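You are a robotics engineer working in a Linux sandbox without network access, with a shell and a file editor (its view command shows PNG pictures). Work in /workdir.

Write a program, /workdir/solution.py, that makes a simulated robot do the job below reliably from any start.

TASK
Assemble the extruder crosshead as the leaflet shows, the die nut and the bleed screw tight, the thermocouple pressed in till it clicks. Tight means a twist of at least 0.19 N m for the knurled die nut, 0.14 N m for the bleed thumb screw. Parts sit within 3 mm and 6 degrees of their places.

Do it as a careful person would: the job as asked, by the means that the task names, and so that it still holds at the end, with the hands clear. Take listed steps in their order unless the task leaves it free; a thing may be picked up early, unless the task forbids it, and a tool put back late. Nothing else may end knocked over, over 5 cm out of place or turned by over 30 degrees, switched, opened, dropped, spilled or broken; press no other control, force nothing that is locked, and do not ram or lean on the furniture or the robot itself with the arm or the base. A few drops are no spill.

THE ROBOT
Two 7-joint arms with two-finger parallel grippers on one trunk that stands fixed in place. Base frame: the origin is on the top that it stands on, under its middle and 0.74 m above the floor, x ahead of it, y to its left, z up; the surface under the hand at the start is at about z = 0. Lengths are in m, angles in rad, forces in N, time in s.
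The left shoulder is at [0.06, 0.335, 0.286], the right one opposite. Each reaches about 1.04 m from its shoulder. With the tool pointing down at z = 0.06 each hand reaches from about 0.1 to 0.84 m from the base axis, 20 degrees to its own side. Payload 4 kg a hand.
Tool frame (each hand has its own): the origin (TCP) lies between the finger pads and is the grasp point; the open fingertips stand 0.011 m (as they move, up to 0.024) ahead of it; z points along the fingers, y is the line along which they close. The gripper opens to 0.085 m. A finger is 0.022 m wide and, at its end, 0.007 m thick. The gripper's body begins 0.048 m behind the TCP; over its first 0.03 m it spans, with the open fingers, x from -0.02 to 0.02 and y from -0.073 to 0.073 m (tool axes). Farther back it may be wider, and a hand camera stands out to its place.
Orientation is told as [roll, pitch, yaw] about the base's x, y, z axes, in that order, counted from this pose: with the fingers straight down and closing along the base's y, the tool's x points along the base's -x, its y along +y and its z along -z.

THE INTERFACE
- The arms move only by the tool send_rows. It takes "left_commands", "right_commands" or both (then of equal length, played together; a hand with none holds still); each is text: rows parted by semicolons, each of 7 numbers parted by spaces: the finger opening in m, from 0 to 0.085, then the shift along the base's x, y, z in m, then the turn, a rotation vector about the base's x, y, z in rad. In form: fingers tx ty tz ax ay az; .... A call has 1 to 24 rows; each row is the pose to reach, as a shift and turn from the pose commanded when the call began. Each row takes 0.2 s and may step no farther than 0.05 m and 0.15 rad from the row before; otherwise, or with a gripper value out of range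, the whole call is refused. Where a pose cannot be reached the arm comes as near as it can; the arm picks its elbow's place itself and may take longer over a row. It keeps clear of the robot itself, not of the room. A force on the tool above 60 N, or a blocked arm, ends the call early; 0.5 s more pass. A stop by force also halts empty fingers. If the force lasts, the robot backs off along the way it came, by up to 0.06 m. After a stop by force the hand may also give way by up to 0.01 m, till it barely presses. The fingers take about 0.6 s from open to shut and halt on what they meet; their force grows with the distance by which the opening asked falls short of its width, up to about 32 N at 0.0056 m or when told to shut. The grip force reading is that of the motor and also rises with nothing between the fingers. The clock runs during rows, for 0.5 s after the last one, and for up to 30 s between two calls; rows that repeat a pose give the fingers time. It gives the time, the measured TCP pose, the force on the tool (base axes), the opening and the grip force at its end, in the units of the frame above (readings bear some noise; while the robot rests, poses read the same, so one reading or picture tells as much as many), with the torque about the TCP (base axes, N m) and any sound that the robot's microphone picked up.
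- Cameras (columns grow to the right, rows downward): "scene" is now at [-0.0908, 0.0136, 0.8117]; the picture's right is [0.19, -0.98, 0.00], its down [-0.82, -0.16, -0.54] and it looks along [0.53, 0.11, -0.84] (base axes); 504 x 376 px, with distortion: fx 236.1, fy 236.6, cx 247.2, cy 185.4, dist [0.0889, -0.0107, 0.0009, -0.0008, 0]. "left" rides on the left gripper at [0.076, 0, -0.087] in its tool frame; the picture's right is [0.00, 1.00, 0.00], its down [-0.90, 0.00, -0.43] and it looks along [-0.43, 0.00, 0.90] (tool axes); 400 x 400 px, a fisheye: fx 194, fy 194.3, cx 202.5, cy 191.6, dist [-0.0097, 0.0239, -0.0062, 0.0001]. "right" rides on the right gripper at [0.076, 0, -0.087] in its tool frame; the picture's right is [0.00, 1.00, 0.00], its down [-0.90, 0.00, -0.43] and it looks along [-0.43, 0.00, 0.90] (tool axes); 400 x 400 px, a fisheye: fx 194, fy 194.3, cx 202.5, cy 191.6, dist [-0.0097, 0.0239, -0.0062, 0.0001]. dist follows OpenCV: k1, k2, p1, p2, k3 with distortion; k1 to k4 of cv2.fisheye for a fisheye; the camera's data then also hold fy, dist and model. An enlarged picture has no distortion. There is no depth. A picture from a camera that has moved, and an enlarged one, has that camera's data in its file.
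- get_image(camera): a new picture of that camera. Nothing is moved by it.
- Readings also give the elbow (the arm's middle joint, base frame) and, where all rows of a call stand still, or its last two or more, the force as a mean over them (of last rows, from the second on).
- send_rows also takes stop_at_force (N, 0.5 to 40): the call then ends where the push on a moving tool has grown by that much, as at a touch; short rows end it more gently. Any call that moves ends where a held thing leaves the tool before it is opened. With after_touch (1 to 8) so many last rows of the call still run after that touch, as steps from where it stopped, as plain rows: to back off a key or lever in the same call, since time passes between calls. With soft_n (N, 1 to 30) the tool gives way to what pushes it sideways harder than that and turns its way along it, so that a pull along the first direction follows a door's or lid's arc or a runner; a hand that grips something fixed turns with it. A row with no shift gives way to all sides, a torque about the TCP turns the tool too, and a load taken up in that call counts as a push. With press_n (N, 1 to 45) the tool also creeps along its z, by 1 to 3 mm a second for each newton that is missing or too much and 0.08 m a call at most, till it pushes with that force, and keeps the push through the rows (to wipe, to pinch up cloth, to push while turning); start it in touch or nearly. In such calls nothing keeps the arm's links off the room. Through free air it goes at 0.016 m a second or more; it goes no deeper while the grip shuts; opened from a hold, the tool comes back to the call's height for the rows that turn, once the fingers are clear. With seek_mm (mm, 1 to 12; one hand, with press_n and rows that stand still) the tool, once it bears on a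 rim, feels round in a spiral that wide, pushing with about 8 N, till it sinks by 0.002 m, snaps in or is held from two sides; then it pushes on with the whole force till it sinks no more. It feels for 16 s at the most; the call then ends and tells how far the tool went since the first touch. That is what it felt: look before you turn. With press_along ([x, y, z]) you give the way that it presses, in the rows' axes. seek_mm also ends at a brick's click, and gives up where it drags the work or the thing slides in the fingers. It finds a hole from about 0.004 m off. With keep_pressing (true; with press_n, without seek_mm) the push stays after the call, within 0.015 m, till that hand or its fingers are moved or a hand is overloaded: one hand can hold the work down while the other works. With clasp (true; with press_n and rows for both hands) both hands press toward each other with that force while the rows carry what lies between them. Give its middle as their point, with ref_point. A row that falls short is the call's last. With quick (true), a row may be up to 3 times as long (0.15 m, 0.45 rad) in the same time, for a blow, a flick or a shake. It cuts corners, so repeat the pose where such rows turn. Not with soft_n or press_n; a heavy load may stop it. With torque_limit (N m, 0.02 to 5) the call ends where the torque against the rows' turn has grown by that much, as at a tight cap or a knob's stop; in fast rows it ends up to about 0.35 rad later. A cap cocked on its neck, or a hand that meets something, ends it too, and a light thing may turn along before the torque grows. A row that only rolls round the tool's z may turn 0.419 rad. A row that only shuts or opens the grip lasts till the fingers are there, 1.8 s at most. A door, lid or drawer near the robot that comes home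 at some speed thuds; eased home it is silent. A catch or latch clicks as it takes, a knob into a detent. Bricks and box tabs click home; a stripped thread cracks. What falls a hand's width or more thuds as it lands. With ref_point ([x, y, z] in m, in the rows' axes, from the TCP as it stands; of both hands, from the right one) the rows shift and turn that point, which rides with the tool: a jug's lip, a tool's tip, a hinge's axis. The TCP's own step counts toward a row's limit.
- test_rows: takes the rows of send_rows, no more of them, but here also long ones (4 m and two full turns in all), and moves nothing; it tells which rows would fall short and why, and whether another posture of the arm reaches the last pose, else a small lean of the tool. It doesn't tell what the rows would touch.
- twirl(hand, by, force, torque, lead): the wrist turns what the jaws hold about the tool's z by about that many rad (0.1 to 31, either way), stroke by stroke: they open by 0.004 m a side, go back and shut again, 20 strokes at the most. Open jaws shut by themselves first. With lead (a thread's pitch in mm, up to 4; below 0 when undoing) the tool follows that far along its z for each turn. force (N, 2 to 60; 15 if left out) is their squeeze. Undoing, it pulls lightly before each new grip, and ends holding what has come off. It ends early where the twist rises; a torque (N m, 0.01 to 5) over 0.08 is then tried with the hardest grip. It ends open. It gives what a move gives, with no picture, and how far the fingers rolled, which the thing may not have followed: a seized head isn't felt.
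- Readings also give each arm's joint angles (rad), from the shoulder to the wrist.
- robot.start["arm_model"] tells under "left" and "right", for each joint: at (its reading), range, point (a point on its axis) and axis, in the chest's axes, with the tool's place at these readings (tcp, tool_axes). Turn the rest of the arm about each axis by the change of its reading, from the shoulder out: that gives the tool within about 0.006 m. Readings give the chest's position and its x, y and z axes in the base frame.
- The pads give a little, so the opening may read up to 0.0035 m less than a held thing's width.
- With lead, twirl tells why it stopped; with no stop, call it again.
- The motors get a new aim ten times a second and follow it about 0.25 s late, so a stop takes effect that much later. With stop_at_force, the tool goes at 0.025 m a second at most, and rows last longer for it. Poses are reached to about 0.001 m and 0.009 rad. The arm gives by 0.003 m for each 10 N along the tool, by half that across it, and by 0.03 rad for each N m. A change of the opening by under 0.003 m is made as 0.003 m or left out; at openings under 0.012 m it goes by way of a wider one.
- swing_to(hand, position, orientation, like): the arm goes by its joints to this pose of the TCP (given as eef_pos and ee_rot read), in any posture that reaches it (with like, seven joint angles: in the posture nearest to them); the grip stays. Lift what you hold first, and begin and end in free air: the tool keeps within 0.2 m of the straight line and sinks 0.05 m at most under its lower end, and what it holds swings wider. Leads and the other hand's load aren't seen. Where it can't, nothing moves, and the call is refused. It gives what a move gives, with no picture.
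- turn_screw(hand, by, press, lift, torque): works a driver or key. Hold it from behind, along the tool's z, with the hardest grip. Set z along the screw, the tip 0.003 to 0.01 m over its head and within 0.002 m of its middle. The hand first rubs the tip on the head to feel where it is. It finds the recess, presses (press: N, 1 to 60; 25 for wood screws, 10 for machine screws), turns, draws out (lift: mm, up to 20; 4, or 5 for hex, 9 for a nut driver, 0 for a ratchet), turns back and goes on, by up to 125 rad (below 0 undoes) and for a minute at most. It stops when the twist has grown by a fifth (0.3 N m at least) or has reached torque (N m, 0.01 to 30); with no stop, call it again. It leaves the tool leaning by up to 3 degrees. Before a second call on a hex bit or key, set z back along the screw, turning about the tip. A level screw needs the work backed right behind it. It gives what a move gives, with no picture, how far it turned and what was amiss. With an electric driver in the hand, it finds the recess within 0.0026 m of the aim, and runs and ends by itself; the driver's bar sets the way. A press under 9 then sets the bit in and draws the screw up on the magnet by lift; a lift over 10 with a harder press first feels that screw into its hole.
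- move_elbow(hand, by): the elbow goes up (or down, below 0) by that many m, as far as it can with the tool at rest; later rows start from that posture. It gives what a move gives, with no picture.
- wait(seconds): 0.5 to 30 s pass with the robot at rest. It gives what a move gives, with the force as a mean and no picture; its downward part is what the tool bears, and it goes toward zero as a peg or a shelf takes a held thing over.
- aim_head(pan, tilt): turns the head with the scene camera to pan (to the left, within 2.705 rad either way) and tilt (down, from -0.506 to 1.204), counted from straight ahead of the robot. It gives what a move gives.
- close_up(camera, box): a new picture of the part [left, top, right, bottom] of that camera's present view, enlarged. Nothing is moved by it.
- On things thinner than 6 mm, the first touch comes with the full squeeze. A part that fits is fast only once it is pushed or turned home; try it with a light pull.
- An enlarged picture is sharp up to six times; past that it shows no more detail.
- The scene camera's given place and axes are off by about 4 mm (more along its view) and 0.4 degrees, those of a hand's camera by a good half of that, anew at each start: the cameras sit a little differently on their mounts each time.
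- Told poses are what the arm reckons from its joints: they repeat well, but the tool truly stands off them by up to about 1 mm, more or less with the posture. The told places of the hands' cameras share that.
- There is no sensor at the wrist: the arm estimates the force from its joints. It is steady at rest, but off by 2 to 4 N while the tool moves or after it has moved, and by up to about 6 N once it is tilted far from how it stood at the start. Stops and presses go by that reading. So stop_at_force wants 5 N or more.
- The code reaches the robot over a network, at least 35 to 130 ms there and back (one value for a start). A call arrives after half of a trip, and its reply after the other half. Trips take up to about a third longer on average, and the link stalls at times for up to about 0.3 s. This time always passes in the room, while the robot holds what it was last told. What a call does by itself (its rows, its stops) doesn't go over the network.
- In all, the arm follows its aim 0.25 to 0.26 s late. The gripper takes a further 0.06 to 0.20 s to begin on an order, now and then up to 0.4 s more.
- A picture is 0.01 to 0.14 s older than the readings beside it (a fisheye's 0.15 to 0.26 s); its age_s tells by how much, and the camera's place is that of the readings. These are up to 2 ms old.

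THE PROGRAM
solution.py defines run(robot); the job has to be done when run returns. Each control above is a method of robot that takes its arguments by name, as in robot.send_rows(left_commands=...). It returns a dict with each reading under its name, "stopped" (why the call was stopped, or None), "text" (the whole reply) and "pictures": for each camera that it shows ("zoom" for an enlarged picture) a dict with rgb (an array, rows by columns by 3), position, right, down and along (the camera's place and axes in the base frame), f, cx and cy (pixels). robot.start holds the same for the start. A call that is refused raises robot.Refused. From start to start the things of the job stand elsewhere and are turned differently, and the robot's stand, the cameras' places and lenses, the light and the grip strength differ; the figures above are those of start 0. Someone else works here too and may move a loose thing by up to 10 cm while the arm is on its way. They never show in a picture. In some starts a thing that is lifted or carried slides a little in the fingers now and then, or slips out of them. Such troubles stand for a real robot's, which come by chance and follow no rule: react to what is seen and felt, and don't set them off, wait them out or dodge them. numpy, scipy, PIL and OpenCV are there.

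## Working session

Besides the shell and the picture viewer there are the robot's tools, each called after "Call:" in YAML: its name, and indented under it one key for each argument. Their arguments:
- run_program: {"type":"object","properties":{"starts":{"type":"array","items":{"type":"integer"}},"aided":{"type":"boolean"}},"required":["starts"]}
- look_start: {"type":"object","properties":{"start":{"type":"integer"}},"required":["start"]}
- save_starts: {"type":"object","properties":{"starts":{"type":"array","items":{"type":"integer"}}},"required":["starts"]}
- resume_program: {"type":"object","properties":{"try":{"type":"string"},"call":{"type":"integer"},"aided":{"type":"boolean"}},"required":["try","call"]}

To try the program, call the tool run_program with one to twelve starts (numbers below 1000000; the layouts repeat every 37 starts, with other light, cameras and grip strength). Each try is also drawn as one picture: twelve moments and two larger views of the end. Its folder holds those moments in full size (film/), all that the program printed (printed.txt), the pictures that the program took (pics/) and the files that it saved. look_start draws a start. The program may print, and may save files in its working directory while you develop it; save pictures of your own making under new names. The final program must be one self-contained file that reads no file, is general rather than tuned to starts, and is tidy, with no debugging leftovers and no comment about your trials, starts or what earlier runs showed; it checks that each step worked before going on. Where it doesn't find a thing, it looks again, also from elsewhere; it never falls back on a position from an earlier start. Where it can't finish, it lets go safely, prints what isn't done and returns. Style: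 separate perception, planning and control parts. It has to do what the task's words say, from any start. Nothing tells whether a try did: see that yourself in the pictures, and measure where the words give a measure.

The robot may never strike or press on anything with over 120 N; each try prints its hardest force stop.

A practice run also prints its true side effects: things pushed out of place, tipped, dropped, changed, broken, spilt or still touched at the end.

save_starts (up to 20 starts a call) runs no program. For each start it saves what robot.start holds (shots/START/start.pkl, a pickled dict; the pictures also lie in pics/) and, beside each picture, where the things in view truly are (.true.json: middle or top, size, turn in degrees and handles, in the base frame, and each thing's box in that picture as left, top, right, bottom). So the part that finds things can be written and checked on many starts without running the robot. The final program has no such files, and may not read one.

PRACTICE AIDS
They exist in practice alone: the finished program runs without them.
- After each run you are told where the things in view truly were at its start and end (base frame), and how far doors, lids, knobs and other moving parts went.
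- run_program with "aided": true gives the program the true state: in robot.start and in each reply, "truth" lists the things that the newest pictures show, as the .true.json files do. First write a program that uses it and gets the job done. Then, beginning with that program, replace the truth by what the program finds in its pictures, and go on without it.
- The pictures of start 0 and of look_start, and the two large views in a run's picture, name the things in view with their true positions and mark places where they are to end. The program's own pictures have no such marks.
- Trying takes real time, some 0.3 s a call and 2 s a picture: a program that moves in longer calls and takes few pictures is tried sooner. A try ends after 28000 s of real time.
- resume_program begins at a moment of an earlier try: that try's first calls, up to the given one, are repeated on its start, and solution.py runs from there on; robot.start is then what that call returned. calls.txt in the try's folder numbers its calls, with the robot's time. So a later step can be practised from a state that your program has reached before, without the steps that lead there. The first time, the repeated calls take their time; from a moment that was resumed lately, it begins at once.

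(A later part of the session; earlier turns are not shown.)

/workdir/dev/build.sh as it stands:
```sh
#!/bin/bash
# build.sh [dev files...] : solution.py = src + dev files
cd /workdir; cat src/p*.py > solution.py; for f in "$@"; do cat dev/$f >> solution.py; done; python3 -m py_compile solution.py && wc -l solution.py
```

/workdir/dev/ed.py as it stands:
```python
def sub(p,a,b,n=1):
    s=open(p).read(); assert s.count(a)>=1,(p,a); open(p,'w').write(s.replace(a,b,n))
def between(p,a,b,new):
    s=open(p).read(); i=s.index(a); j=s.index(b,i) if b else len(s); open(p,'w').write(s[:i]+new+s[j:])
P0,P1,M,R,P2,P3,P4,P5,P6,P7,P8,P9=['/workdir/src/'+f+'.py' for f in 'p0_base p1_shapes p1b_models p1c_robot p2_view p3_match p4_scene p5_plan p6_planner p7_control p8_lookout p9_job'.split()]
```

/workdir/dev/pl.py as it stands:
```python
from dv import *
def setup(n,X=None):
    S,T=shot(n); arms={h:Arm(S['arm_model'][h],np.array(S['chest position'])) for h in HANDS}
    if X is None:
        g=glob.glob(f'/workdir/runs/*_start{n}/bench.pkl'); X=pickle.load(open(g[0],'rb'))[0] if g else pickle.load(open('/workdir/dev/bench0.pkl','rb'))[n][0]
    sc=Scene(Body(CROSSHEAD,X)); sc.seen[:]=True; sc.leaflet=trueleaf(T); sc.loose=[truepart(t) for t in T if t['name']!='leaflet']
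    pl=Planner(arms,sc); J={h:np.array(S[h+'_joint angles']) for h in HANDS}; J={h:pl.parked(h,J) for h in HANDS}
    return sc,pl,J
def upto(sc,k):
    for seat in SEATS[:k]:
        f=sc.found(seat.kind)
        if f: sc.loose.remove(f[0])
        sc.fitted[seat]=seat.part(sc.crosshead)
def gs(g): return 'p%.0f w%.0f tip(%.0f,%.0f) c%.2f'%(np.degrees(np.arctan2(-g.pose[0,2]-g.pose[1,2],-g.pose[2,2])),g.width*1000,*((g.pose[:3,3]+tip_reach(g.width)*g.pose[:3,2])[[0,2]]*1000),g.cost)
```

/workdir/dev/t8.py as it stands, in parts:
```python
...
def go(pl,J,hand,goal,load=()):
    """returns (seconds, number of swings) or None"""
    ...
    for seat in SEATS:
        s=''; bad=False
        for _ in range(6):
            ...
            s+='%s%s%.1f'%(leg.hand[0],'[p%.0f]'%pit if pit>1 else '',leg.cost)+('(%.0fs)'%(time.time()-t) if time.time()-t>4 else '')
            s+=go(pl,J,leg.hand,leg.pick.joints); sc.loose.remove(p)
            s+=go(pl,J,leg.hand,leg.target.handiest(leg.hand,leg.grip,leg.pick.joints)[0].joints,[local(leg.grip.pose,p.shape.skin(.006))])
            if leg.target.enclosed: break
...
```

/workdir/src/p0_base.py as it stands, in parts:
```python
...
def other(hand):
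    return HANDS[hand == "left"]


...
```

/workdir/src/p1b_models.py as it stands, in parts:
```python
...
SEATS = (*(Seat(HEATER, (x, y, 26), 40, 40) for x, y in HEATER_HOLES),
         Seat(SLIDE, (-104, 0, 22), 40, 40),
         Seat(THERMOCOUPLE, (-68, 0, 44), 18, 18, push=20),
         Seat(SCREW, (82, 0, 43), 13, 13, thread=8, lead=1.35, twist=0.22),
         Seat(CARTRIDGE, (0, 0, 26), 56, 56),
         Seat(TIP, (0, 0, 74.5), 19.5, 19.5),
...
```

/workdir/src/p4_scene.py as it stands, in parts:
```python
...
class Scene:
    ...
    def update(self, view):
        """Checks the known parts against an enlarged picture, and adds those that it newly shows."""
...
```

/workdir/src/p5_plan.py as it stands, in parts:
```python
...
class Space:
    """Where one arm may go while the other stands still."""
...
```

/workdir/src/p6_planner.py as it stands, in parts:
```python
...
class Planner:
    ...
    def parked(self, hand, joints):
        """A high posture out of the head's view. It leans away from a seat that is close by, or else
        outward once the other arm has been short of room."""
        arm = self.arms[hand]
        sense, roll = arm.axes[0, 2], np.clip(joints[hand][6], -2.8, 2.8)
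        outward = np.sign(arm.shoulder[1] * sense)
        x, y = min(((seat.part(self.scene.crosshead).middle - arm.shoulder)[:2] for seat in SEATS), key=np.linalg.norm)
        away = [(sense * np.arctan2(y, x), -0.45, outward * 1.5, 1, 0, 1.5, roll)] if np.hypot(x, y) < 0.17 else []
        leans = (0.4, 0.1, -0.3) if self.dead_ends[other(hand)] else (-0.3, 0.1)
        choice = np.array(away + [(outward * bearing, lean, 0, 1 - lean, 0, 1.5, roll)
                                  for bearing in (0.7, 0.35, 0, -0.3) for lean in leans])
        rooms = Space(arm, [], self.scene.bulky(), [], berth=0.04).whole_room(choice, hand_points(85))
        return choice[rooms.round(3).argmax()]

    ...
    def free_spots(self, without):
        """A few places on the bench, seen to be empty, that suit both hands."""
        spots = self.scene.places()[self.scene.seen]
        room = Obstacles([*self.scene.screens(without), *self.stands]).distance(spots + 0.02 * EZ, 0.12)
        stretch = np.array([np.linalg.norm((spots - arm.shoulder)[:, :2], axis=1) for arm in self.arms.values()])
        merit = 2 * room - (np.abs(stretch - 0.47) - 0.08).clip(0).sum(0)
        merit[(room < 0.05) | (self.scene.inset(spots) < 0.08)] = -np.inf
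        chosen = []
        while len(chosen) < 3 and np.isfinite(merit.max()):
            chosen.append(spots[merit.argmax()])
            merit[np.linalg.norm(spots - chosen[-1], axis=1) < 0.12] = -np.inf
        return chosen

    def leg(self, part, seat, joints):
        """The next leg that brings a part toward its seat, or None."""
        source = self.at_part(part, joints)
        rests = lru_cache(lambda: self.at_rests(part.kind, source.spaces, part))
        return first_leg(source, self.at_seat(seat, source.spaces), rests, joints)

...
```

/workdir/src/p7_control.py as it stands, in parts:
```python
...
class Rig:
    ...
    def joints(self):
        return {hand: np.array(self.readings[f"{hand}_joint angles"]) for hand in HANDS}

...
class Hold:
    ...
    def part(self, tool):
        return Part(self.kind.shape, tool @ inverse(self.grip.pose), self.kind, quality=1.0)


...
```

```bash
cd /workdir/dev; export OMP_NUM_THREADS=1 OPENBLAS_NUM_THREADS=1; python3 - <<'EOF'
from ed import *
between(P6,'        sense, roll = arm.axes','        rooms = Space(arm','''        side, roll = np.sign(arm.shoulder[1]), np.clip(joints[hand][6], -2.8, 2.8)
        x, y = min(((seat.part(self.scene.crosshead).middle - arm.shoulder)[:2] for seat in SEATS), key=np.linalg.norm)
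        away = [(np.arctan2(y, x), -0.45, side * 1.5)] if np.hypot(x, y) < 0.17 else []
        leans = (0.4, 0.1, -0.3) if self.dead_ends[other(hand)] else (-0.3, 0.1)
        shoulders = away + [(side * bearing, lean, 0) for bearing in (0.7, 0.35, 0, -0.3) for lean in leans]
        choice = np.array([(bearing * arm.axes[0, 2], lean, twist * arm.axes[2, 2], 1 - lean * (not twist), 0, 1.5, roll)
                           for bearing, lean, twist in shoulders])
''')
sub(P6,'''        merit = 2 * room - (np.abs(stretch - 0.47) - 0.08).clip(0).sum(0)
''','''        merit = 2 * room - (np.abs(stretch - 0.47) - 0.08).clip(0).sum(0) - 0.5 * (spots[:, 0] < 0.1)
''')
sub('t8.py',"""            s+=go(pl,J,leg.hand,leg.pick.joints); sc.loose.remove(p)
""","""            J0=dict(J); x=go(pl,J,leg.hand,leg.pick.joints); s+=x
            if 'NOWAY' in x: pl.dead_ends[leg.hand]+=[J0[leg.hand],leg.pick.joints]; J.update(J0); continue
            sc.loose.remove(p)
""")
sub('t8.py',"s=''; bad=False","s=''; pl.dead_ends.clear()")
EOF
V=1 python3 t8.py 12 36 33 3 15 | cut -c1-250
```

```text
12 23s c32 hea:clear(ater)l3.3(12s)>l1.0 the:unseen
36 11s c37 the:l[p45]5.9{5,0s}{6,1s}
33 25s c28 the:l[p90]1.0>r[p60]5.0 tip:clear( tip)l3.1(16s)>l2.0
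3 9s c33 
15 18s c43 sli:clear(lide)l[p50]5.3(4s)>l[p15]2.3 tip:l[p15]2.1>r2.7
```

```bash
cd /workdir/dev; export OMP_NUM_THREADS=1 OPENBLAS_NUM_THREADS=1; timeout 500 python3 fake.py 5 > /tmp/fake.txt 2>&1; grep -E "PRINT|=====|Traceback|Error|cpu" /tmp/fake.txt | cut -c1-150 | tail -30; cd ..; dev/build.sh logx.py; rm -rf src_v5; cp -r src src_v5
```

```text
===== cartridge heater #41 cpu 21s mem 188MB
===== cartridge heater #61 cpu 25s mem 199MB
===== cartridge heater #80 cpu 29s mem 201MB
===== cartridge heater #100 cpu 33s mem 201MB
===== screen slide #119 cpu 38s mem 202MB
===== thermocouple #138 cpu 44s mem 202MB
===== bleed screw #183 cpu 52s mem 202MB
===== flow cartridge #220 cpu 58s mem 202MB
===== guide tip #239 cpu 62s mem 219MB
===== die cup #261 cpu 66s mem 219MB
===== extrusion die #283 cpu 69s mem 219MB
===== thrust ring #302 cpu 72s mem 219MB
===== die nut #321 cpu 75s mem 219MB
cpu 82s mem 219MB
2493 solution.py
```

Call:
run_program:
  starts: [49,36,33,51,58,50,28,40,35,15]
  aided: true

```text
start 49: the program ran to its end; ended at 1371 s after 496 calls; force stops 0; side effects: none; picture: runs/014_start49/film.png
truly, at the start (base frame, m): cartridge heater middle [0.133, -0.012, 0.033], turned 58.0 degrees; cartridge heater middle [0.033, -0.085, 0.033], turned -89.0 degrees; cartridge heater middle [0.118, 0.232, 0.033], turned 38.0 degrees; cartridge heater middle [0.235, 0.137, 0.033], turned -2.0 degrees; screen slide middle [0.271, 0.25, 0.032], turned 57.0 degrees; flow cartridge middle [0.219, -0.506, 0.034], turned -74.0 degrees; guide tip middle [0.256, -0.045, 0.02], turned 83.0 degrees; die cup middle [0.018, -0.448, 0.017], turned 79.0 degrees; extrusion die middle [0.156, -0.356, 0.009], turned 66.0 degrees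; thrust ring middle [0.028, -0.186, 0.005], turned -148.0 degrees; knurled die nut middle [0.267, -0.145, 0.032], turned 111.0 degrees; bleed thumb screw middle [0.085, -0.018, 0.016], turned -34.0 degrees; leaflet middle [0.426, -0.098, 0.133], turned -91.0 degrees
truly, at the end (base frame, m): cartridge heater middle [0.185, -0.125, 0.059], turned 13.0 degrees; cartridge heater middle [0.114, -0.125, 0.059], turned -74.0 degrees; cartridge heater middle [0.185, -0.195, 0.059], turned 67.0 degrees; cartridge heater middle [0.116, -0.195, 0.059], turned 13.0 degrees; screen slide middle [0.15, -0.056, 0.054], turned 90.0 degrees; flow cartridge middle [0.219, -0.506, 0.034], turned -74.0 degrees; guide tip middle [0.256, -0.045, 0.02], turned 83.0 degrees; die cup middle [0.018, -0.448, 0.017], turned 79.0 degrees; extrusion die middle [0.156, -0.356, 0.009], turned 66.0 degrees; thrust ring middle [0.028, -0.186, 0.005], turned -148.0 degrees; knurled die nut middle [0.267, -0.145, 0.032], turned 111.0 degrees; yellow thermocouple middle [0.15, -0.092, 0.07], turned 103.0 degrees; bleed thumb screw middle [0.15, -0.242, 0.059], turned 13.0 degrees
#391 Fitting the flow cartridge: the flow cartridge is not where it was a moment ago.
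#402 Fitting the flow cartridge: the flow cartridge is not where it was a moment ago.
#409 Fitting the flow cartridge: the flow cartridge is not where it was a moment ago.
#416 Fitting the flow cartridge: the flow cartridge is not where it was a moment ago.
#423 Fitting the flow cartridge: the flow cartridge is not where it was a moment ago.
#426 Fitting the flow cartridge: the flow cartridge lies otherwise than it seemed from afar.
#429 Fitting the flow cartridge: the flow cartridge lies otherwise than it seemed from afar.
#435 Fitting the flow cartridge: the flow cartridge is not where it was a moment ago.
#441 Fitting the flow cartridge: the flow cartridge is not where it was a moment ago.
#443 Fitting the flow cartridge: the flow cartridge lies otherwise than it seemed from afar.
#449 Fitting the flow cartridge: the flow cartridge is not where it was a moment ago.
#457 Fitting the flow cartridge: the flow cartridge is not where it was a moment ago.
#467 Fitting the flow cartridge: the flow cartridge is not where it was a moment ago.
#473 Fitting the flow cartridge: the flow cartridge is not where it was a moment ago.
#488 Fitting the flow cartridge: the flow cartridge is not where it was a moment ago.
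#494 Fitting the flow cartridge: the flow cartridge is not where it was a moment ago.
#494 Stopped: the flow cartridge could not be fitted. Not done: flow cartridge, guide tip, die cup, extrusion die, thrust ring, die nut.
cpu 407s mem 337MB

start 36: the program ran to its end; ended at 1191 s after 552 calls; force stops 0; side effects: none; picture: runs/014_start36/film.png
truly, at the start (base frame, m): cartridge heater middle [0.286, -0.024, 0.033], turned -9.0 degrees; cartridge heater middle [0.093, 0.008, 0.033], turned -137.0 degrees; cartridge heater middle [0.128, -0.134, 0.033], turned -51.0 degrees; cartridge heater middle [0.266, 0.25, 0.033], turned 126.0 degrees; screen slide middle [0.278, -0.123, 0.032], turned 59.0 degrees; flow cartridge middle [0.182, -0.453, 0.034], turned -36.0 degrees; guide tip middle [0.277, -0.192, 0.02], turned 7.0 degrees; die cup middle [0.158, -0.541, 0.017], turned -84.0 degrees; extrusion die middle [0.049, -0.608, 0.009], turned 39.0 degrees; thrust ring middle [0.07, -0.226, 0.005], turned -91.0 degrees; knurled die nut middle [0.048, -0.502, 0.032], turned 134.0 degrees; yellow thermocouple middle [0.062, -0.141, 0.008], turned 163.0 degrees; bleed thumb screw middle [0.271, 0.124, 0.016], turned -47.0 degrees; leaflet middle [0.461, -0.084, 0.133], turned -85.0 degrees
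truly, at the end (base frame, m): cartridge heater middle [0.235, -0.175, 0.059], turned -25.0 degrees; cartridge heater middle [0.165, -0.245, 0.059], turned -108.0 degrees; cartridge heater middle [0.165, -0.175, 0.059], turned -51.0 degrees; cartridge heater middle [0.235, -0.246, 0.059], turned -9.0 degrees; screen slide middle [0.2, -0.106, 0.054], turned -90.0 degrees; flow cartridge middle [0.438, -0.384, 0.015], turned 180.0 degrees; guide tip middle [0.277, -0.192, 0.02], turned 7.0 degrees; die cup middle [0.158, -0.541, 0.017], turned -84.0 degrees; extrusion die middle [0.049, -0.608, 0.009], turned 39.0 degrees; thrust ring middle [0.07, -0.226, 0.005], turned -91.0 degrees; knurled die nut middle [0.048, -0.502, 0.032], turned 134.0 degrees; yellow thermocouple middle [0.2, -0.142, 0.07], turned -145.0 degrees; bleed thumb screw middle [0.2, -0.292, 0.059], turned -105.0 degrees
#146 Fitting the screen slide: the screen slide does not go in.
#185 Fitting the thermocouple: the left arm has no clear way.
#397 Fitting the flow cartridge: the right hand was stopped: stopped in row 3 (right hand): the arm was blocked (hand on something outside); the commanded pose is now the measured one.
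#430 Fitting the flow cartridge: the flow cartridge lies otherwise than it seemed from afar.
#457 Fitting the flow cartridge: the flow cartridge keeps shifting in the fingers.
#472 Fitting the flow cartridge: the flow cartridge is not where it was a moment ago.
#479 Fitting the flow cartridge: the flow cartridge is not where it was a moment ago.
#486 Fitting the flow cartridge: the flow cartridge is not where it was a moment ago.
#493 Fitting the flow cartridge: the flow cartridge is not where it was a moment ago.
#500 Fitting the flow cartridge: the flow cartridge is not where it was a moment ago.
#507 Fitting the flow cartridge: the flow cartridge is not where it was a moment ago.
#514 Fitting the flow cartridge: the flow cartridge is not where it was a moment ago.
#521 Fitting the flow cartridge: the flow cartridge is not where it was a moment ago.
#528 Fitting the flow cartridge: the flow cartridge is not where it was a moment ago.
#535 Fitting the flow cartridge: the flow cartridge is not where it was a moment ago.
#542 Fitting the flow cartridge: the flow cartridge is not where it was a moment ago.
#549 Fitting the flow cartridge: the flow cartridge is not where it was a moment ago.
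#549 Stopped: the flow cartridge could not be fitted. Not done: flow cartridge, guide tip, die cup, extrusion die, thrust ring, die nut.
cpu 193s mem 388MB

start 33: the program ran to its end; ended at 1238 s after 543 calls; force stops 0; side effects: none; picture: runs/014_start33/film.png
truly, at the start (base frame, m): cartridge heater middle [0.486, 0.146, 0.033], turned 102.0 degrees; cartridge heater middle [0.232, 0.373, 0.033], turned 121.0 degrees; cartridge heater middle [0.279, 0.289, 0.033], turned -150.0 degrees; cartridge heater middle [0.697, 0.451, 0.033], turned 121.0 degrees; screen slide middle [0.5, 0.544, 0.032], turned -58.0 degrees; flow cartridge middle [0.343, 0.31, 0.034], turned 84.0 degrees; guide tip middle [0.453, 0.404, 0.02], turned -49.0 degrees; die cup middle [0.264, -0.019, 0.017], turned -45.0 degrees; extrusion die middle [0.399, 0.111, 0.009], turned 117.0 degrees; thrust ring middle [0.083, 0.122, 0.005], turned 87.0 degrees; knurled die nut middle [0.179, 0.118, 0.032], turned -128.0 degrees; yellow thermocouple middle [0.546, 0.224, 0.008], turned 162.0 degrees; bleed thumb screw middle [0.623, 0.295, 0.016], turned -125.0 degrees; leaflet middle [0.527, -0.019, 0.133], turned -131.0 degrees
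truly, at the end (base frame, m): cartridge heater middle [0.396, 0.205, 0.059], turned 102.0 degrees; cartridge heater middle [0.297, 0.206, 0.059], turned 91.0 degrees; cartridge heater middle [0.346, 0.255, 0.059], turned -151.0 degrees; cartridge heater middle [0.347, 0.156, 0.059], turned 76.0 degrees; screen slide middle [0.42, 0.279, 0.054], turned -135.0 degrees; flow cartridge middle [0.347, 0.205, 0.06], turned 69.0 degrees; guide tip middle [0.347, 0.204, 0.095], turned -139.0 degrees; die cup middle [0.347, 0.205, 0.099], turned 15.0 degrees; extrusion die middle [0.347, 0.205, 0.119], turned 133.0 degrees; thrust ring middle [0.347, 0.205, 0.121], turned 57.0 degrees; knurled die nut middle [0.346, 0.205, 0.101], turned -142.0 degrees; yellow thermocouple middle [0.395, 0.253, 0.07], turned 0.0 degrees; bleed thumb screw middle [0.289, 0.147, 0.059], turned -138.0 degrees
#145 Fitting the thermocouple: the fingers met something on their way to the thermocouple.
#183 Fitting the thermocouple: the thermocouple does not sit in the fingers as it was taken.
#204 Fitting the thermocouple: the left hand fell short of its aim.
#225 Fitting the thermocouple: the left hand fell short of its aim.
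#251 Fitting the thermocouple: the thermocouple does not go in.
cpu 168s mem 191MB

start 51: the program ran to its end; ended at 885 s after 395 calls; force stops 0; side effects: none; picture: runs/014_start51/film.png
truly, at the start (base frame, m): cartridge heater middle [0.122, 0.005, 0.033], turned -116.0 degrees; cartridge heater middle [0.382, 0.069, 0.033], turned -23.0 degrees; cartridge heater middle [0.036, 0.155, 0.033], turned -1.0 degrees; cartridge heater middle [0.4, 0.106, 0.033], turned 11.0 degrees; screen slide middle [0.386, 0.162, 0.032], turned 146.0 degrees; flow cartridge middle [0.27, -0.206, 0.034], turned 158.0 degrees; guide tip middle [0.325, 0.371, 0.02], turned 127.0 degrees; die cup middle [0.365, -0.111, 0.017], turned 80.0 degrees; extrusion die middle [0.235, -0.434, 0.009], turned -157.0 degrees; thrust ring middle [0.241, -0.503, 0.005], turned 170.0 degrees; knurled die nut middle [0.204, -0.305, 0.032], turned 40.0 degrees; yellow thermocouple middle [0.326, -0.036, 0.008], turned 104.0 degrees; bleed thumb screw middle [0.164, 0.043, 0.016], turned -71.0 degrees; leaflet middle [0.565, -0.059, 0.133], turned -84.0 degrees
truly, at the end (base frame, m): cartridge heater middle [0.215, -0.025, 0.059], turned -132.0 degrees; cartridge heater middle [0.285, -0.026, 0.059], turned -38.0 degrees; cartridge heater middle [0.285, -0.095, 0.059], turned -61.0 degrees; cartridge heater middle [0.214, -0.095, 0.059], turned -18.0 degrees; screen slide middle [0.25, 0.043, 0.054], turned 90.0 degrees; flow cartridge middle [0.27, -0.206, 0.034], turned 158.0 degrees; guide tip middle [0.325, 0.371, 0.02], turned 127.0 degrees; die cup middle [0.365, -0.111, 0.017], turned 80.0 degrees; extrusion die middle [0.235, -0.434, 0.009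], turned -157.0 degrees; thrust ring middle [0.241, -0.503, 0.005], turned 170.0 degrees; knurled die nut middle [0.204, -0.305, 0.032], turned 40.0 degrees; yellow thermocouple middle [0.25, 0.008, 0.07], turned -14.0 degrees; bleed thumb screw middle [0.169, 0.045, 0.016], turned -73.0 degrees
#195 Fitting the thermocouple: the thermocouple does not go in.
#213 Fitting the bleed screw: the bleed screw is not where it was a moment ago.
#216 Fitting the bleed screw: the right arm has no clear way.
#227 Fitting the bleed screw: the fingers shut to 6.8 mm on the bleed screw.
#260 Fitting the bleed screw: the bleed screw is not where it was a moment ago.
#270 Fitting the bleed screw: the fingers shut to 6.8 mm on the bleed screw.
#283 Fitting the bleed screw: the fingers shut to 6.4 mm on the bleed screw.
#296 Fitting the bleed screw: the fingers shut to 6.8 mm on the bleed screw.
#306 Fitting the bleed screw: the bleed screw is not where it was a moment ago.
#316 Fitting the bleed screw: the fingers shut to 6.8 mm on the bleed screw.
#329 Fitting the bleed screw: the fingers shut to 6.4 mm on the bleed screw.
#342 Fitting the bleed screw: the bleed screw is not where it was a moment ago.
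#349 Fitting the bleed screw: the bleed screw is not where it was a moment ago.
#356 Fitting the bleed screw: the bleed screw is not where it was a moment ago.
#362 Fitting the bleed screw: the bleed screw is not where it was a moment ago.
#376 Fitting the bleed screw: the fingers shut to 6.4 mm on the bleed screw.
#389 Fitting the bleed screw: the fingers shut to 6.4 mm on the bleed screw.
#392 Stopped: the bleed screw could not be fitted. Not done: bleed screw, flow cartridge, guide tip, die cup, extrusion die, thrust ring, die nut.
cpu 285s mem 215MB

start 58: the program ran to its end; ended at 1131 s after 520 calls; force stops 0; side effects: none; picture: runs/014_start58/film.png
truly, at the start (base frame, m): cartridge heater middle [0.942, -0.063, 0.033], turned -115.0 degrees; cartridge heater middle [0.644, 0.191, 0.033], turned -65.0 degrees; cartridge heater middle [0.777, -0.044, 0.033], turned 54.0 degrees; cartridge heater middle [0.671, -0.072, 0.033], turned -167.0 degrees; screen slide middle [0.747, 0.218, 0.032], turned 8.0 degrees; flow cartridge middle [0.612, -0.049, 0.034], turned 166.0 degrees; guide tip middle [0.551, -0.027, 0.02], turned 48.0 degrees; die cup middle [0.271, 0.198, 0.017], turned -126.0 degrees; extrusion die middle [0.504, 0.183, 0.009], turned -55.0 degrees; thrust ring middle [0.42, 0.167, 0.005], turned -58.0 degrees; knurled die nut middle [0.214, -0.003, 0.032], turned 41.0 degrees; yellow thermocouple middle [0.715, -0.05, 0.008], turned -97.0 degrees; bleed thumb screw middle [0.727, 0.144, 0.016], turned 2.0 degrees; leaflet middle [0.557, -0.204, 0.133], turned 179.0 degrees
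truly, at the end (base frame, m): cartridge heater middle [0.505, 0.015, 0.059], turned -132.0 degrees; cartridge heater middle [0.574, 0.085, 0.059], turned -81.0 degrees; cartridge heater middle [0.504, 0.086, 0.059], turned 39.0 degrees; cartridge heater middle [0.575, 0.016, 0.059], turned -152.0 degrees; screen slide middle [0.644, 0.05, 0.054], turned 0.0 degrees; flow cartridge middle [0.54, 0.051, 0.06], turned -180.0 degrees; guide tip middle [0.54, 0.05, 0.095], turned 48.0 degrees; die cup middle [0.54, 0.051, 0.099], turned -157.0 degrees; extrusion die middle [0.54, 0.05, 0.119], turned -70.0 degrees; thrust ring middle [0.54, 0.051, 0.121], turned -73.0 degrees; knurled die nut middle [0.54, 0.05, 0.101], turned 11.0 degrees; yellow thermocouple middle [0.608, 0.05, 0.07], turned -179.0 degrees; bleed thumb screw middle [0.458, 0.05, 0.059], turned 2.0 degrees
#150 Fitting the thermocouple: the right hand fell short of its aim.
#169 Fitting the thermocouple: the right hand fell short of its aim.
#197 Fitting the thermocouple: the thermocouple does not go in.
#224 Fitting the thermocouple: the thermocouple does not sit in the fingers as it was taken.
cpu 64s mem 189MB

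start 50: the program ran to its end; ended at 1051 s after 477 calls; force stops 0; side effects: none; picture: runs/014_start50/film.png
truly, at the start (base frame, m): cartridge heater middle [0.573, -0.039, 0.033], turned 169.0 degrees; cartridge heater middle [0.723, 0.113, 0.033], turned 166.0 degrees; cartridge heater middle [0.932, 0.059, 0.033], turned 149.0 degrees; cartridge heater middle [0.469, -0.09, 0.033], turned 179.0 degrees; screen slide middle [0.773, 0.204, 0.032], turned 115.0 degrees; flow cartridge middle [0.484, 0.129, 0.034], turned -52.0 degrees; guide tip middle [0.831, -0.033, 0.02], turned -42.0 degrees; die cup middle [0.411, 0.193, 0.017], turned 128.0 degrees; extrusion die middle [0.32, -0.077, 0.009], turned -15.0 degrees; thrust ring middle [0.17, 0.146, 0.005], turned 65.0 degrees; knurled die nut middle [0.327, 0.242, 0.032], turned -16.0 degrees; yellow thermocouple middle [0.85, 0.082, 0.032], turned 23.0 degrees; bleed thumb screw middle [0.684, -0.042, 0.016], turned -160.0 degrees; leaflet middle [0.576, -0.267, 0.133], turned -170.0 degrees
truly, at the end (base frame, m): cartridge heater middle [0.575, 0.085, 0.059], turned -161.0 degrees; cartridge heater middle [0.505, 0.085, 0.059], turned 151.0 degrees; cartridge heater middle [0.505, 0.015, 0.059], turned 74.0 degrees; cartridge heater middle [0.575, 0.015, 0.059], turned 178.0 degrees; screen slide middle [0.644, 0.05, 0.054], turned -180.0 degrees; flow cartridge middle [0.54, 0.05, 0.06], turned -90.0 degrees; guide tip middle [0.541, 0.05, 0.095], turned 34.0 degrees; die cup middle [0.54, 0.05, 0.099], turned 114.0 degrees; extrusion die middle [0.54, 0.05, 0.119], turned 15.0 degrees; thrust ring middle [0.541, 0.05, 0.121], turned 20.0 degrees; knurled die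 nut middle [0.54, 0.05, 0.101], turned -44.0 degrees; yellow thermocouple middle [0.608, 0.05, 0.07], turned 11.0 degrees; bleed thumb screw middle [0.458, 0.05, 0.059], turned -145.0 degrees
#284 Fitting the flow cartridge: the flow cartridge does not go in.
cpu 128s mem 187MB

start 28: the program ran to its end; ended at 663 s after 317 calls; force stops 0; side effects: none; picture: runs/014_start28/film.png
truly, at the start (base frame, m): cartridge heater middle [0.303, 0.29, 0.033], turned 73.0 degrees; cartridge heater middle [0.136, 0.266, 0.033], turned -104.0 degrees; cartridge heater middle [0.062, -0.111, 0.033], turned -34.0 degrees; cartridge heater middle [0.038, 0.149, 0.033], turned -61.0 degrees; screen slide middle [0.287, 0.22, 0.032], turned 160.0 degrees; flow cartridge middle [0.277, -0.036, 0.034], turned 117.0 degrees; guide tip middle [0.135, 0.221, 0.02], turned -56.0 degrees; die cup middle [0.35, -0.345, 0.017], turned 34.0 degrees; extrusion die middle [0.297, -0.266, 0.009], turned -103.0 degrees; thrust ring middle [0.351, -0.461, 0.005], turned 57.0 degrees; knurled die nut middle [0.101, -0.434, 0.032], turned -180.0 degrees; yellow thermocouple middle [0.323, 0.104, 0.008], turned 74.0 degrees; bleed thumb screw middle [0.171, 0.153, 0.025], turned -75.0 degrees; leaflet middle [0.483, 0.052, 0.133], turned -98.0 degrees
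truly, at the end (base frame, m): cartridge heater middle [0.235, -0.095, 0.059], turned 44.0 degrees; cartridge heater middle [0.165, -0.095, 0.059], turned -29.0 degrees; cartridge heater middle [0.165, -0.024, 0.059], turned -18.0 degrees; cartridge heater middle [0.235, -0.025, 0.059], turned -76.0 degrees; screen slide middle [0.2, 0.044, 0.054], turned 90.0 degrees; flow cartridge middle [0.277, -0.036, 0.034], turned 117.0 degrees; guide tip middle [0.135, 0.221, 0.02], turned -56.0 degrees; die cup middle [0.35, -0.345, 0.017], turned 34.0 degrees; extrusion die middle [0.297, -0.266, 0.009], turned -103.0 degrees; thrust ring middle [0.351, -0.461, 0.005], turned 57.0 degrees; knurled die nut middle [0.101, -0.434, 0.032], turned -180.0 degrees; yellow thermocouple middle [0.571, -0.007, 0.011], turned -98.0 degrees; bleed thumb screw middle [0.171, 0.153, 0.025], turned -75.0 degrees
#99 Fitting the cartridge heater: the cartridge heater is not where it was a moment ago.
#174 Fitting the thermocouple: the left hand fell short of its aim.
#195 Fitting the thermocouple: the left hand fell short of its aim.
#221 Fitting the thermocouple: the left hand fell short of its aim.
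#243 Fitting the thermocouple: the left hand fell short of its aim.
#301 Fitting the thermocouple: the left arm has no clear way.
#305 Fitting the thermocouple: the left arm has no clear way.
#305 Fitting the thermocouple: the left arm has no clear way.
#305 Fitting the thermocouple: the left arm has no clear way.
#305 Fitting the thermocouple: the left arm has no clear way.
#305 Fitting the thermocouple: the left arm has no clear way.
#305 Fitting the thermocouple: the left arm has no clear way.
#305 Fitting the thermocouple: the left arm has no clear way.
#305 Fitting the thermocouple: the left arm has no clear way.
#305 Fitting the thermocouple: the left arm has no clear way.
#305 Fitting the thermocouple: the left arm has no clear way.
#305 Fitting the thermocouple: the left arm has no clear way.
#305 Stopped: the thermocouple could not be fitted. Not done: thermocouple, bleed screw, flow cartridge, guide tip, die cup, extrusion die, thrust ring, die nut.
cpu 111s mem 187MB

start 40: the program ran to its end; ended at 1136 s after 480 calls; force stops 0; side effects: none; picture: runs/014_start40/film.png
truly, at the start (base frame, m): cartridge heater middle [0.29, 0.322, 0.033], turned 9.0 degrees; cartridge heater middle [0.267, 0.185, 0.033], turned -32.0 degrees; cartridge heater middle [0.316, 0.197, 0.033], turned 146.0 degrees; cartridge heater middle [-0.002, 0.412, 0.033], turned 96.0 degrees; screen slide middle [0.121, 0.493, 0.032], turned 100.0 degrees; flow cartridge middle [0.157, -0.034, 0.034], turned 49.0 degrees; guide tip middle [0.291, 0.251, 0.02], turned 24.0 degrees; die cup middle [0.141, 0.034, 0.017], turned -26.0 degrees; extrusion die middle [0.195, 0.045, 0.009], turned -85.0 degrees; thrust ring middle [0.1, -0.145, 0.005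], turned -113.0 degrees; knurled die nut middle [0.093, 0.165, 0.032], turned -9.0 degrees; yellow thermocouple middle [0.316, 0.524, 0.008], turned -109.0 degrees; bleed thumb screw middle [0.081, 0.577, 0.016], turned -121.0 degrees; leaflet middle [0.485, 0.325, 0.133], turned -101.0 degrees
truly, at the end (base frame, m): cartridge heater middle [0.165, 0.155, 0.059], turned 24.0 degrees; cartridge heater middle [0.165, 0.225, 0.059], turned -32.0 degrees; cartridge heater middle [0.235, 0.225, 0.059], turned 161.0 degrees; cartridge heater middle [0.235, 0.155, 0.059], turned -9.0 degrees; screen slide middle [0.2, 0.294, 0.054], turned 90.0 degrees; flow cartridge middle [0.2, 0.19, 0.06], turned 49.0 degrees; guide tip middle [0.2, 0.19, 0.095], turned 24.0 degrees; die cup middle [0.2, 0.19, 0.099], turned -27.0 degrees; extrusion die middle [0.2, 0.19, 0.119], turned -85.0 degrees; thrust ring middle [0.2, 0.19, 0.121], turned -99.0 degrees; knurled die nut middle [0.2, 0.19, 0.101], turned -21.0 degrees; yellow thermocouple middle [0.2, 0.258, 0.07], turned -44.0 degrees; bleed thumb screw middle [0.2, 0.108, 0.059], turned 118.0 degrees
#173 Fitting the thermocouple: the thermocouple does not go in.
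cpu 162s mem 214MB

start 35: the program ran to its end; ended at 738 s after 360 calls; force stops 0; side effects: none; picture: runs/014_start35/film.png
truly, at the start (base frame, m): cartridge heater middle [0.094, 0.074, 0.033], turned -104.0 degrees; cartridge heater middle [0.314, 0.187, 0.033], turned -25.0 degrees; cartridge heater middle [0.298, 0.104, 0.033], turned 176.0 degrees; cartridge heater middle [0.303, 0.141, 0.033], turned -141.0 degrees; screen slide middle [0.24, 0.442, 0.032], turned 17.0 degrees; flow cartridge middle [0.195, -0.247, 0.034], turned -105.0 degrees; guide tip middle [0.313, 0.049, 0.02], turned -107.0 degrees; die cup middle [0.017, -0.116, 0.017], turned 48.0 degrees; extrusion die middle [0.235, -0.143, 0.009], turned -81.0 degrees; thrust ring middle [0.027, -0.24, 0.005], turned 56.0 degrees; knurled die nut middle [0.257, -0.336, 0.032], turned -123.0 degrees; yellow thermocouple middle [0.114, 0.14, 0.008], turned 150.0 degrees; bleed thumb screw middle [0.308, 0.235, 0.016], turned -167.0 degrees; leaflet middle [0.495, 0.082, 0.133], turned -82.0 degrees
truly, at the end (base frame, m): cartridge heater middle [0.235, 0.075, 0.059], turned -105.0 degrees; cartridge heater middle [0.235, 0.005, 0.059], turned -54.0 degrees; cartridge heater middle [0.165, 0.075, 0.059], turned -169.0 degrees; cartridge heater middle [0.165, 0.005, 0.059], turned -125.0 degrees; screen slide middle [0.2, 0.144, 0.054], turned -90.0 degrees; flow cartridge middle [0.195, -0.247, 0.034], turned -105.0 degrees; guide tip middle [0.313, 0.049, 0.02], turned -107.0 degrees; die cup middle [0.017, -0.116, 0.017], turned 48.0 degrees; extrusion die middle [0.235, -0.143, 0.009], turned -81.0 degrees; thrust ring middle [0.027, -0.24, 0.005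], turned 56.0 degrees; knurled die nut middle [0.257, -0.336, 0.032], turned -123.0 degrees; yellow thermocouple middle [0.2, 0.108, 0.07], turned -56.0 degrees; bleed thumb screw middle [0.31, 0.235, 0.016], turned -166.0 degrees
#145 Fitting the thermocouple: the right arm has no clear way.
#151 Fitting the thermocouple: the thermocouple lies otherwise than it seemed from afar.
#189 Fitting the bleed screw: the fingers shut to 6.4 mm on the bleed screw.
#202 Fitting the bleed screw: the fingers shut to 6.4 mm on the bleed screw.
#215 Fitting the bleed screw: the fingers shut to 6.4 mm on the bleed screw.
#228 Fitting the bleed screw: the fingers shut to 6.4 mm on the bleed screw.
#241 Fitting the bleed screw: the fingers shut to 6.4 mm on the bleed screw.
#254 Fitting the bleed screw: the fingers shut to 6.4 mm on the bleed screw.
#267 Fitting the bleed screw: the fingers shut to 6.4 mm on the bleed screw.
#280 Fitting the bleed screw: the fingers shut to 6.4 mm on the bleed screw.
#293 Fitting the bleed screw: the fingers shut to 6.4 mm on the bleed screw.
#306 Fitting the bleed screw: the fingers shut to 6.4 mm on the bleed screw.
#319 Fitting the bleed screw: the fingers shut to 6.4 mm on the bleed screw.
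#331 Fitting the bleed screw: the bleed screw is not where it was a moment ago.
#338 Fitting the bleed screw: the bleed screw is not where it was a moment ago.
#345 Fitting the bleed screw: the bleed screw is not where it was a moment ago.
#352 Fitting the bleed screw: the bleed screw is not where it was a moment ago.
#359 Fitting the bleed screw: the bleed screw is not where it was a moment ago.
#359 Stopped: the bleed screw could not be fitted. Not done: bleed screw, flow cartridge, guide tip, die cup, extrusion die, thrust ring, die nut.
cpu 237s mem 201MB

start 15: the program ran to its end; ended at 1291 s after 558 calls; force stops 0; side effects: none; picture: runs/014_start15/film.png
truly, at the start (base frame, m): cartridge heater middle [0.327, 0.366, 0.033], turned -136.0 degrees; cartridge heater middle [0.34, 0.422, 0.033], turned -131.0 degrees; cartridge heater middle [0.149, 0.554, 0.033], turned -143.0 degrees; cartridge heater middle [0.201, 0.679, 0.033], turned 131.0 degrees; screen slide middle [0.061, 0.407, 0.032], turned 50.0 degrees; flow cartridge middle [0.38, 0.153, 0.034], turned -75.0 degrees; guide tip middle [0.346, 0.468, 0.02], turned -60.0 degrees; die cup middle [0.247, 0.041, 0.017], turned 30.0 degrees; extrusion die middle [0.07, -0.099, 0.009], turned 19.0 degrees; thrust ring middle [0.121, -0.216, 0.005], turned -117.0 degrees; knurled die nut middle [0.13, 0.117, 0.032], turned -81.0 degrees; yellow thermocouple middle [-0.004, 0.506, 0.008], turned 2.0 degrees; bleed thumb screw middle [0.372, 0.534, 0.016], turned 13.0 degrees; leaflet middle [0.537, 0.263, 0.133], turned -90.0 degrees
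truly, at the end (base frame, m): cartridge heater middle [0.215, 0.275, 0.059], turned -136.0 degrees; cartridge heater middle [0.285, 0.276, 0.059], turned -161.0 degrees; cartridge heater middle [0.215, 0.205, 0.059], turned 127.0 degrees; cartridge heater middle [0.285, 0.205, 0.059], turned 70.0 degrees; screen slide middle [0.25, 0.344, 0.054], turned 90.0 degrees; flow cartridge middle [0.25, 0.24, 0.06], turned -60.0 degrees; guide tip middle [0.25, 0.24, 0.095], turned -150.0 degrees; die cup middle [0.25, 0.24, 0.099], turned 30.0 degrees; extrusion die middle [0.25, 0.24, 0.119], turned 49.0 degrees; thrust ring middle [0.249, 0.24, 0.121], turned -87.0 degrees; knurled die nut middle [0.25, 0.24, 0.101], turned -93.0 degrees; yellow thermocouple middle [0.25, 0.308, 0.07], turned -45.0 degrees; bleed thumb screw middle [0.25, 0.158, 0.059], turned -87.0 degrees
#161 Fitting the screen slide: the fingers met something on their way to the screen slide.
#167 Fitting the screen slide: the screen slide lies otherwise than it seemed from afar.
cpu 177s mem 207MB
```

```bash
cd /workdir
L=runs/014_start49/log.txt; n=$(grep -n "===== flow" $L | cut -d: -f1); sed -n "$n,+42p" $L | cut -c1-190
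```

```text
===== flow cartridge #384 cpu 99s mem 183MB
    leg 6.5s cart[ 133 -336   34] t180 q0.98 left pitch 135 w30 lvl 18 lean 45 cost 3.6 to cart[269  31  15] t90 q0.00
  #385 879.3 swing_to l  [ 208.3 -316.3  143.7] w37.8 F [ 0.5  0.9 -0.1] q [ 0.   -0.    0.02  0.01 -0.02  0.    0.  ]
  #386 880.7 send_rows l  [ 208.3 -316.4  144. ] w42.1 F [0.7 0.9 0.3] q [ 1.03  1.18  0.03  0.66 -0.77  1.59 -1.17]
  #387 close_up {'camera': 'left', 'box': [73, 23, 330, 280]}
    update 12.3s - [] + ['die[ 155 -357    9] t0 q2.04', 'cart[ 219 -505   34] t0 q0.72']
    measure 0.1s cart[ 133 -337   34] t179 q0.98 [-0.1 -0.7 -0. ]/[-0.  0.  0.] sup 0.18
  #388 894.6 send_rows l  [ 208.3 -316.4  144.1] w42.1 F [0.8 1.2 0.2] q [ 1.03  1.17  0.03  0.68 -0.78  1.57 -1.17]
  #389 896.2 send_rows l  [ 173.8 -325.7  101.8] w42.1 F [-0.5  0.7  0.2] q [ 1.08  1.19  0.02  0.77 -0.78  1.46 -1.13]
  #390 close_up {'camera': 'left', 'box': [138, 109, 264, 234]}
    measure 0.1s cart[ 134 -336   34] t179 q0.98 [-1.   0.5  0. ]/[ 0. -0.  0.] sup 0.13
  #391 898.2 send_rows l  [ 207.8 -316.5  144. ] w42.1 F [-0.7  1.3  0.3] q [ 1.03  1.17  0.03  0.67 -0.76  1.58 -1.18]
PRINT Fitting the flow cartridge: the flow cartridge is not where it was a moment ago.
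    leg 5.4s cart[ 133 -336   34] t180 q0.98 right pitch 135 w30 lvl 15 lean 45 cost 4.2 to cart[269  31  15] t90 q0.00
  #392 907.1 swing_to l  [  86.1 -100.2  596.9] w42.1 F [-0.2  1.4  0. ] q [-0.01  0.   -0.02  0.    0.   -0.    0.  ]
  #393 909.9 swing_to l  [395.3 153.6 575.7] w42.1 F [-0.4 -0.2  0.8] q [ 0.05 -0.    0.05  0.01  0.01 -0.01 -0.01]
  #394 912.6 swing_to l  [309.6 538.7 609.9] w42.1 F [-0.4 -0.7 -1. ] q [ 0.01  0.    0.    0.    0.01 -0.   -0.01]
  #395 914.8 swing_to r  [ 424.8 -463.4  388.5] w22.2 F [0.7 1.6 0.1] q [ 0.04 -0.    0.04  0.    0.   -0.   -0.  ]
  #396 917.0 swing_to r  [ 211.1 -335.9  147. ] w22.2 F [-2.4  0.6 -1.3] q [ 0.01  0.    0.01 -0.   -0.    0.    0.01]
  #397 919.1 send_rows r  [ 210.9 -336.9  147.1] w42.5 F [-2.5 -0.1 -1.4] q [ 0.42  0.62  0.61  2.11 -0.17  1.31 -2.78]
  #398 close_up {'camera': 'right', 'box': [85, 69, 322, 306]}
    update 8.8s - [] + []
    measure 0.1s cart[ 125 -329   34] t179 q0.98 [ 8.8  7.7 -0. ]/[ 0. -0.  0.] sup 0.22
  #399 929.6 send_rows r  [ 210.  -336.5  147.1] w42.5 F [-1.8 -1.2 -1.4] q [ 0.41  0.61  0.61  2.12 -0.18  1.3  -2.78]
  #400 931.2 send_rows r  [ 175.8 -336.4  104.4] w42.5 F [-1.8  0.  -2.4] q [ 0.4   0.69  0.59  2.25 -0.23  1.1  -2.73]
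  #401 close_up {'camera': 'right', 'box': [147, 148, 261, 262]}
    measure 0.1s cart[ 125 -328   34] t179 q0.98 [8.3 8.  0. ]/[-0. -0. -0.] sup 0.02
  #402 933.2 send_rows r  [ 210.8 -336.4  147.1] w42.5 F [-3.  -1.1 -2.5] q [ 0.43  0.61  0.63  2.12 -0.18  1.3  -2.78]
PRINT Fitting the flow cartridge: the flow cartridge is not where it was a moment ago.
    leg 5.2s cart[ 133 -336   34] t180 q0.98 right pitch 135 w30 lvl 15 lean 45 cost 6.3 to cart[309 231  15] t90 q0.00
  #403 948.2 swing_to r  [ 210.7 -336.4  146.7] w42.5 F [-2.6  0.3 -2.7] q [-0.03 -0.01 -0.04  0.    0.01 -0.01 -0.02]
  #404 949.6 send_rows r  [ 211.  -336.7  147.5] w42.5 F [-1.8  0.1 -3.7] q [ 0.38  0.61  0.56  2.11 -0.16  1.3   0.32]
  #405 close_up {'camera': 'right', 'box': [76, 20, 330, 274]}
    update 10.3s - [] + []
    measure 0.1s cart[ 136 -335   34] t179 q0.98 [-2.6  1.4  0. ]/[0. 0. 0.] sup 0.12
  #406 961.5 send_rows r  [ 210.8 -336.5  146.4] w42.5 F [-2.   0.  -3.6] q [ 0.38  0.6   0.56  2.12 -0.16  1.29  0.33]
  #407 963.1 send_rows r  [ 175.4 -336.4  104.8] w42.5 F [-3.5  0.2 -1.8] q [ 0.35  0.68  0.52  2.25 -0.2   1.1   0.37]
  #408 close_up {'camera': 'right', 'box': [142, 104, 266, 228]}
    measure 0.1s cart[ 133 -336   34] t179 q0.98 [ 0.6  0.4 -0. ]/[ 0.  0. -0.] sup 0.03
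  #409 965.1 send_rows r  [ 210.3 -336.5  147.8] w42.5 F [-2.2  0.2 -2.6] q [ 0.37  0.6   0.55  2.11 -0.15  1.3   0.32]
PRINT Fitting the flow cartridge: the flow cartridge is not where it was a moment ago.
    leg 4.8s cart[ 133 -336   34] t180 q0.98 right pitch 135 w30 lvl 15 lean 45 cost 7.0 to cart[269  31  15] t90 q0.00
  #410 977.8 swing_to r  [ 210.5 -336.4  147.4] w42.5 F [-3.1 -0.4 -2.2] q [-0.01  0.   -0.02  0.    0.01  0.   -0.02]
```

```bash
cd /workdir; for s in 49 36 33 51 58 50 28 40 35 15; do echo "== $s: $(grep -E '^    lower' runs/014_start$s/log.txt | sed -E 's/.*s ([a-z]+ )?([a-z]{3})[a-z]* (\[.*\]|None)/\2\3/' | sed -E 's/\[ *[-0-9.]+ +[-0-9.]+ +([-0-9.]+) *\]/ \1/' | tr '\n' ' ')"; done
```

```text
== 49: hea -0. hea 0.1 hea -0.4 hea 0.2 sli -0.1 the 17.7 scr 7.9 
== 36: hea -0.5 hea 0.3 hea 0.6 hea -2.1 sli 39.9 sli -1.5 the 0.9 scr 8.8 carNone carNone carNone 
== 33: hea -0.2 hea -0.4 hea -0.6 hea -1. sli -1.5 the 17.3 the 18.1 the 17.7 scr 11.8 car -0.8 tip -0.4 cup -1.6 die -0.6 rin -0.1 nut 8. 
== 51: hea -0.5 hea -0.6 hea -0.2 hea -1.1 sli -0. the 17.7 
== 58: hea 0.3 hea -0.3 hea -0.6 hea 0.4 sli -0.6 the 17.2 the 16.5 the 0.2 scr 8.4 car 0.1 tip 0.3 cup -0.7 die 0.3 rin -0.4 nut 8.1 
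== 50: hea 0.3 hea -0.1 hea -0.5 hea -0.1 sli -0.1 the 17.2 scr 8. car 54.9 car -0.3 tip -2.2 cup -1.3 die 0. rin -0.8 nut 6.7 
== 28: hea -0.2 hea -0.5 hea -0.2 hea -0.3 sli -0.7 
== 40: hea -0.4 hea 0. hea -0.8 hea -0. sli -0.4 the 16.7 the 0.7 scr 7.8 car -0.4 tip -0. cup -0.5 die -0.8 rin -0.8 nut 8.5 
== 35: hea -0.4 hea -1.2 hea -0.8 hea -0.6 sli -0.3 the -2.3 
== 15: hea 0.4 hea -0.3 hea -0.3 hea -0.1 sli -0.4 the 1.2 scr 8.6 car -0.5 tip -0.3 cup -0.4 die 0. rin -0.3 nut 7.9 
```

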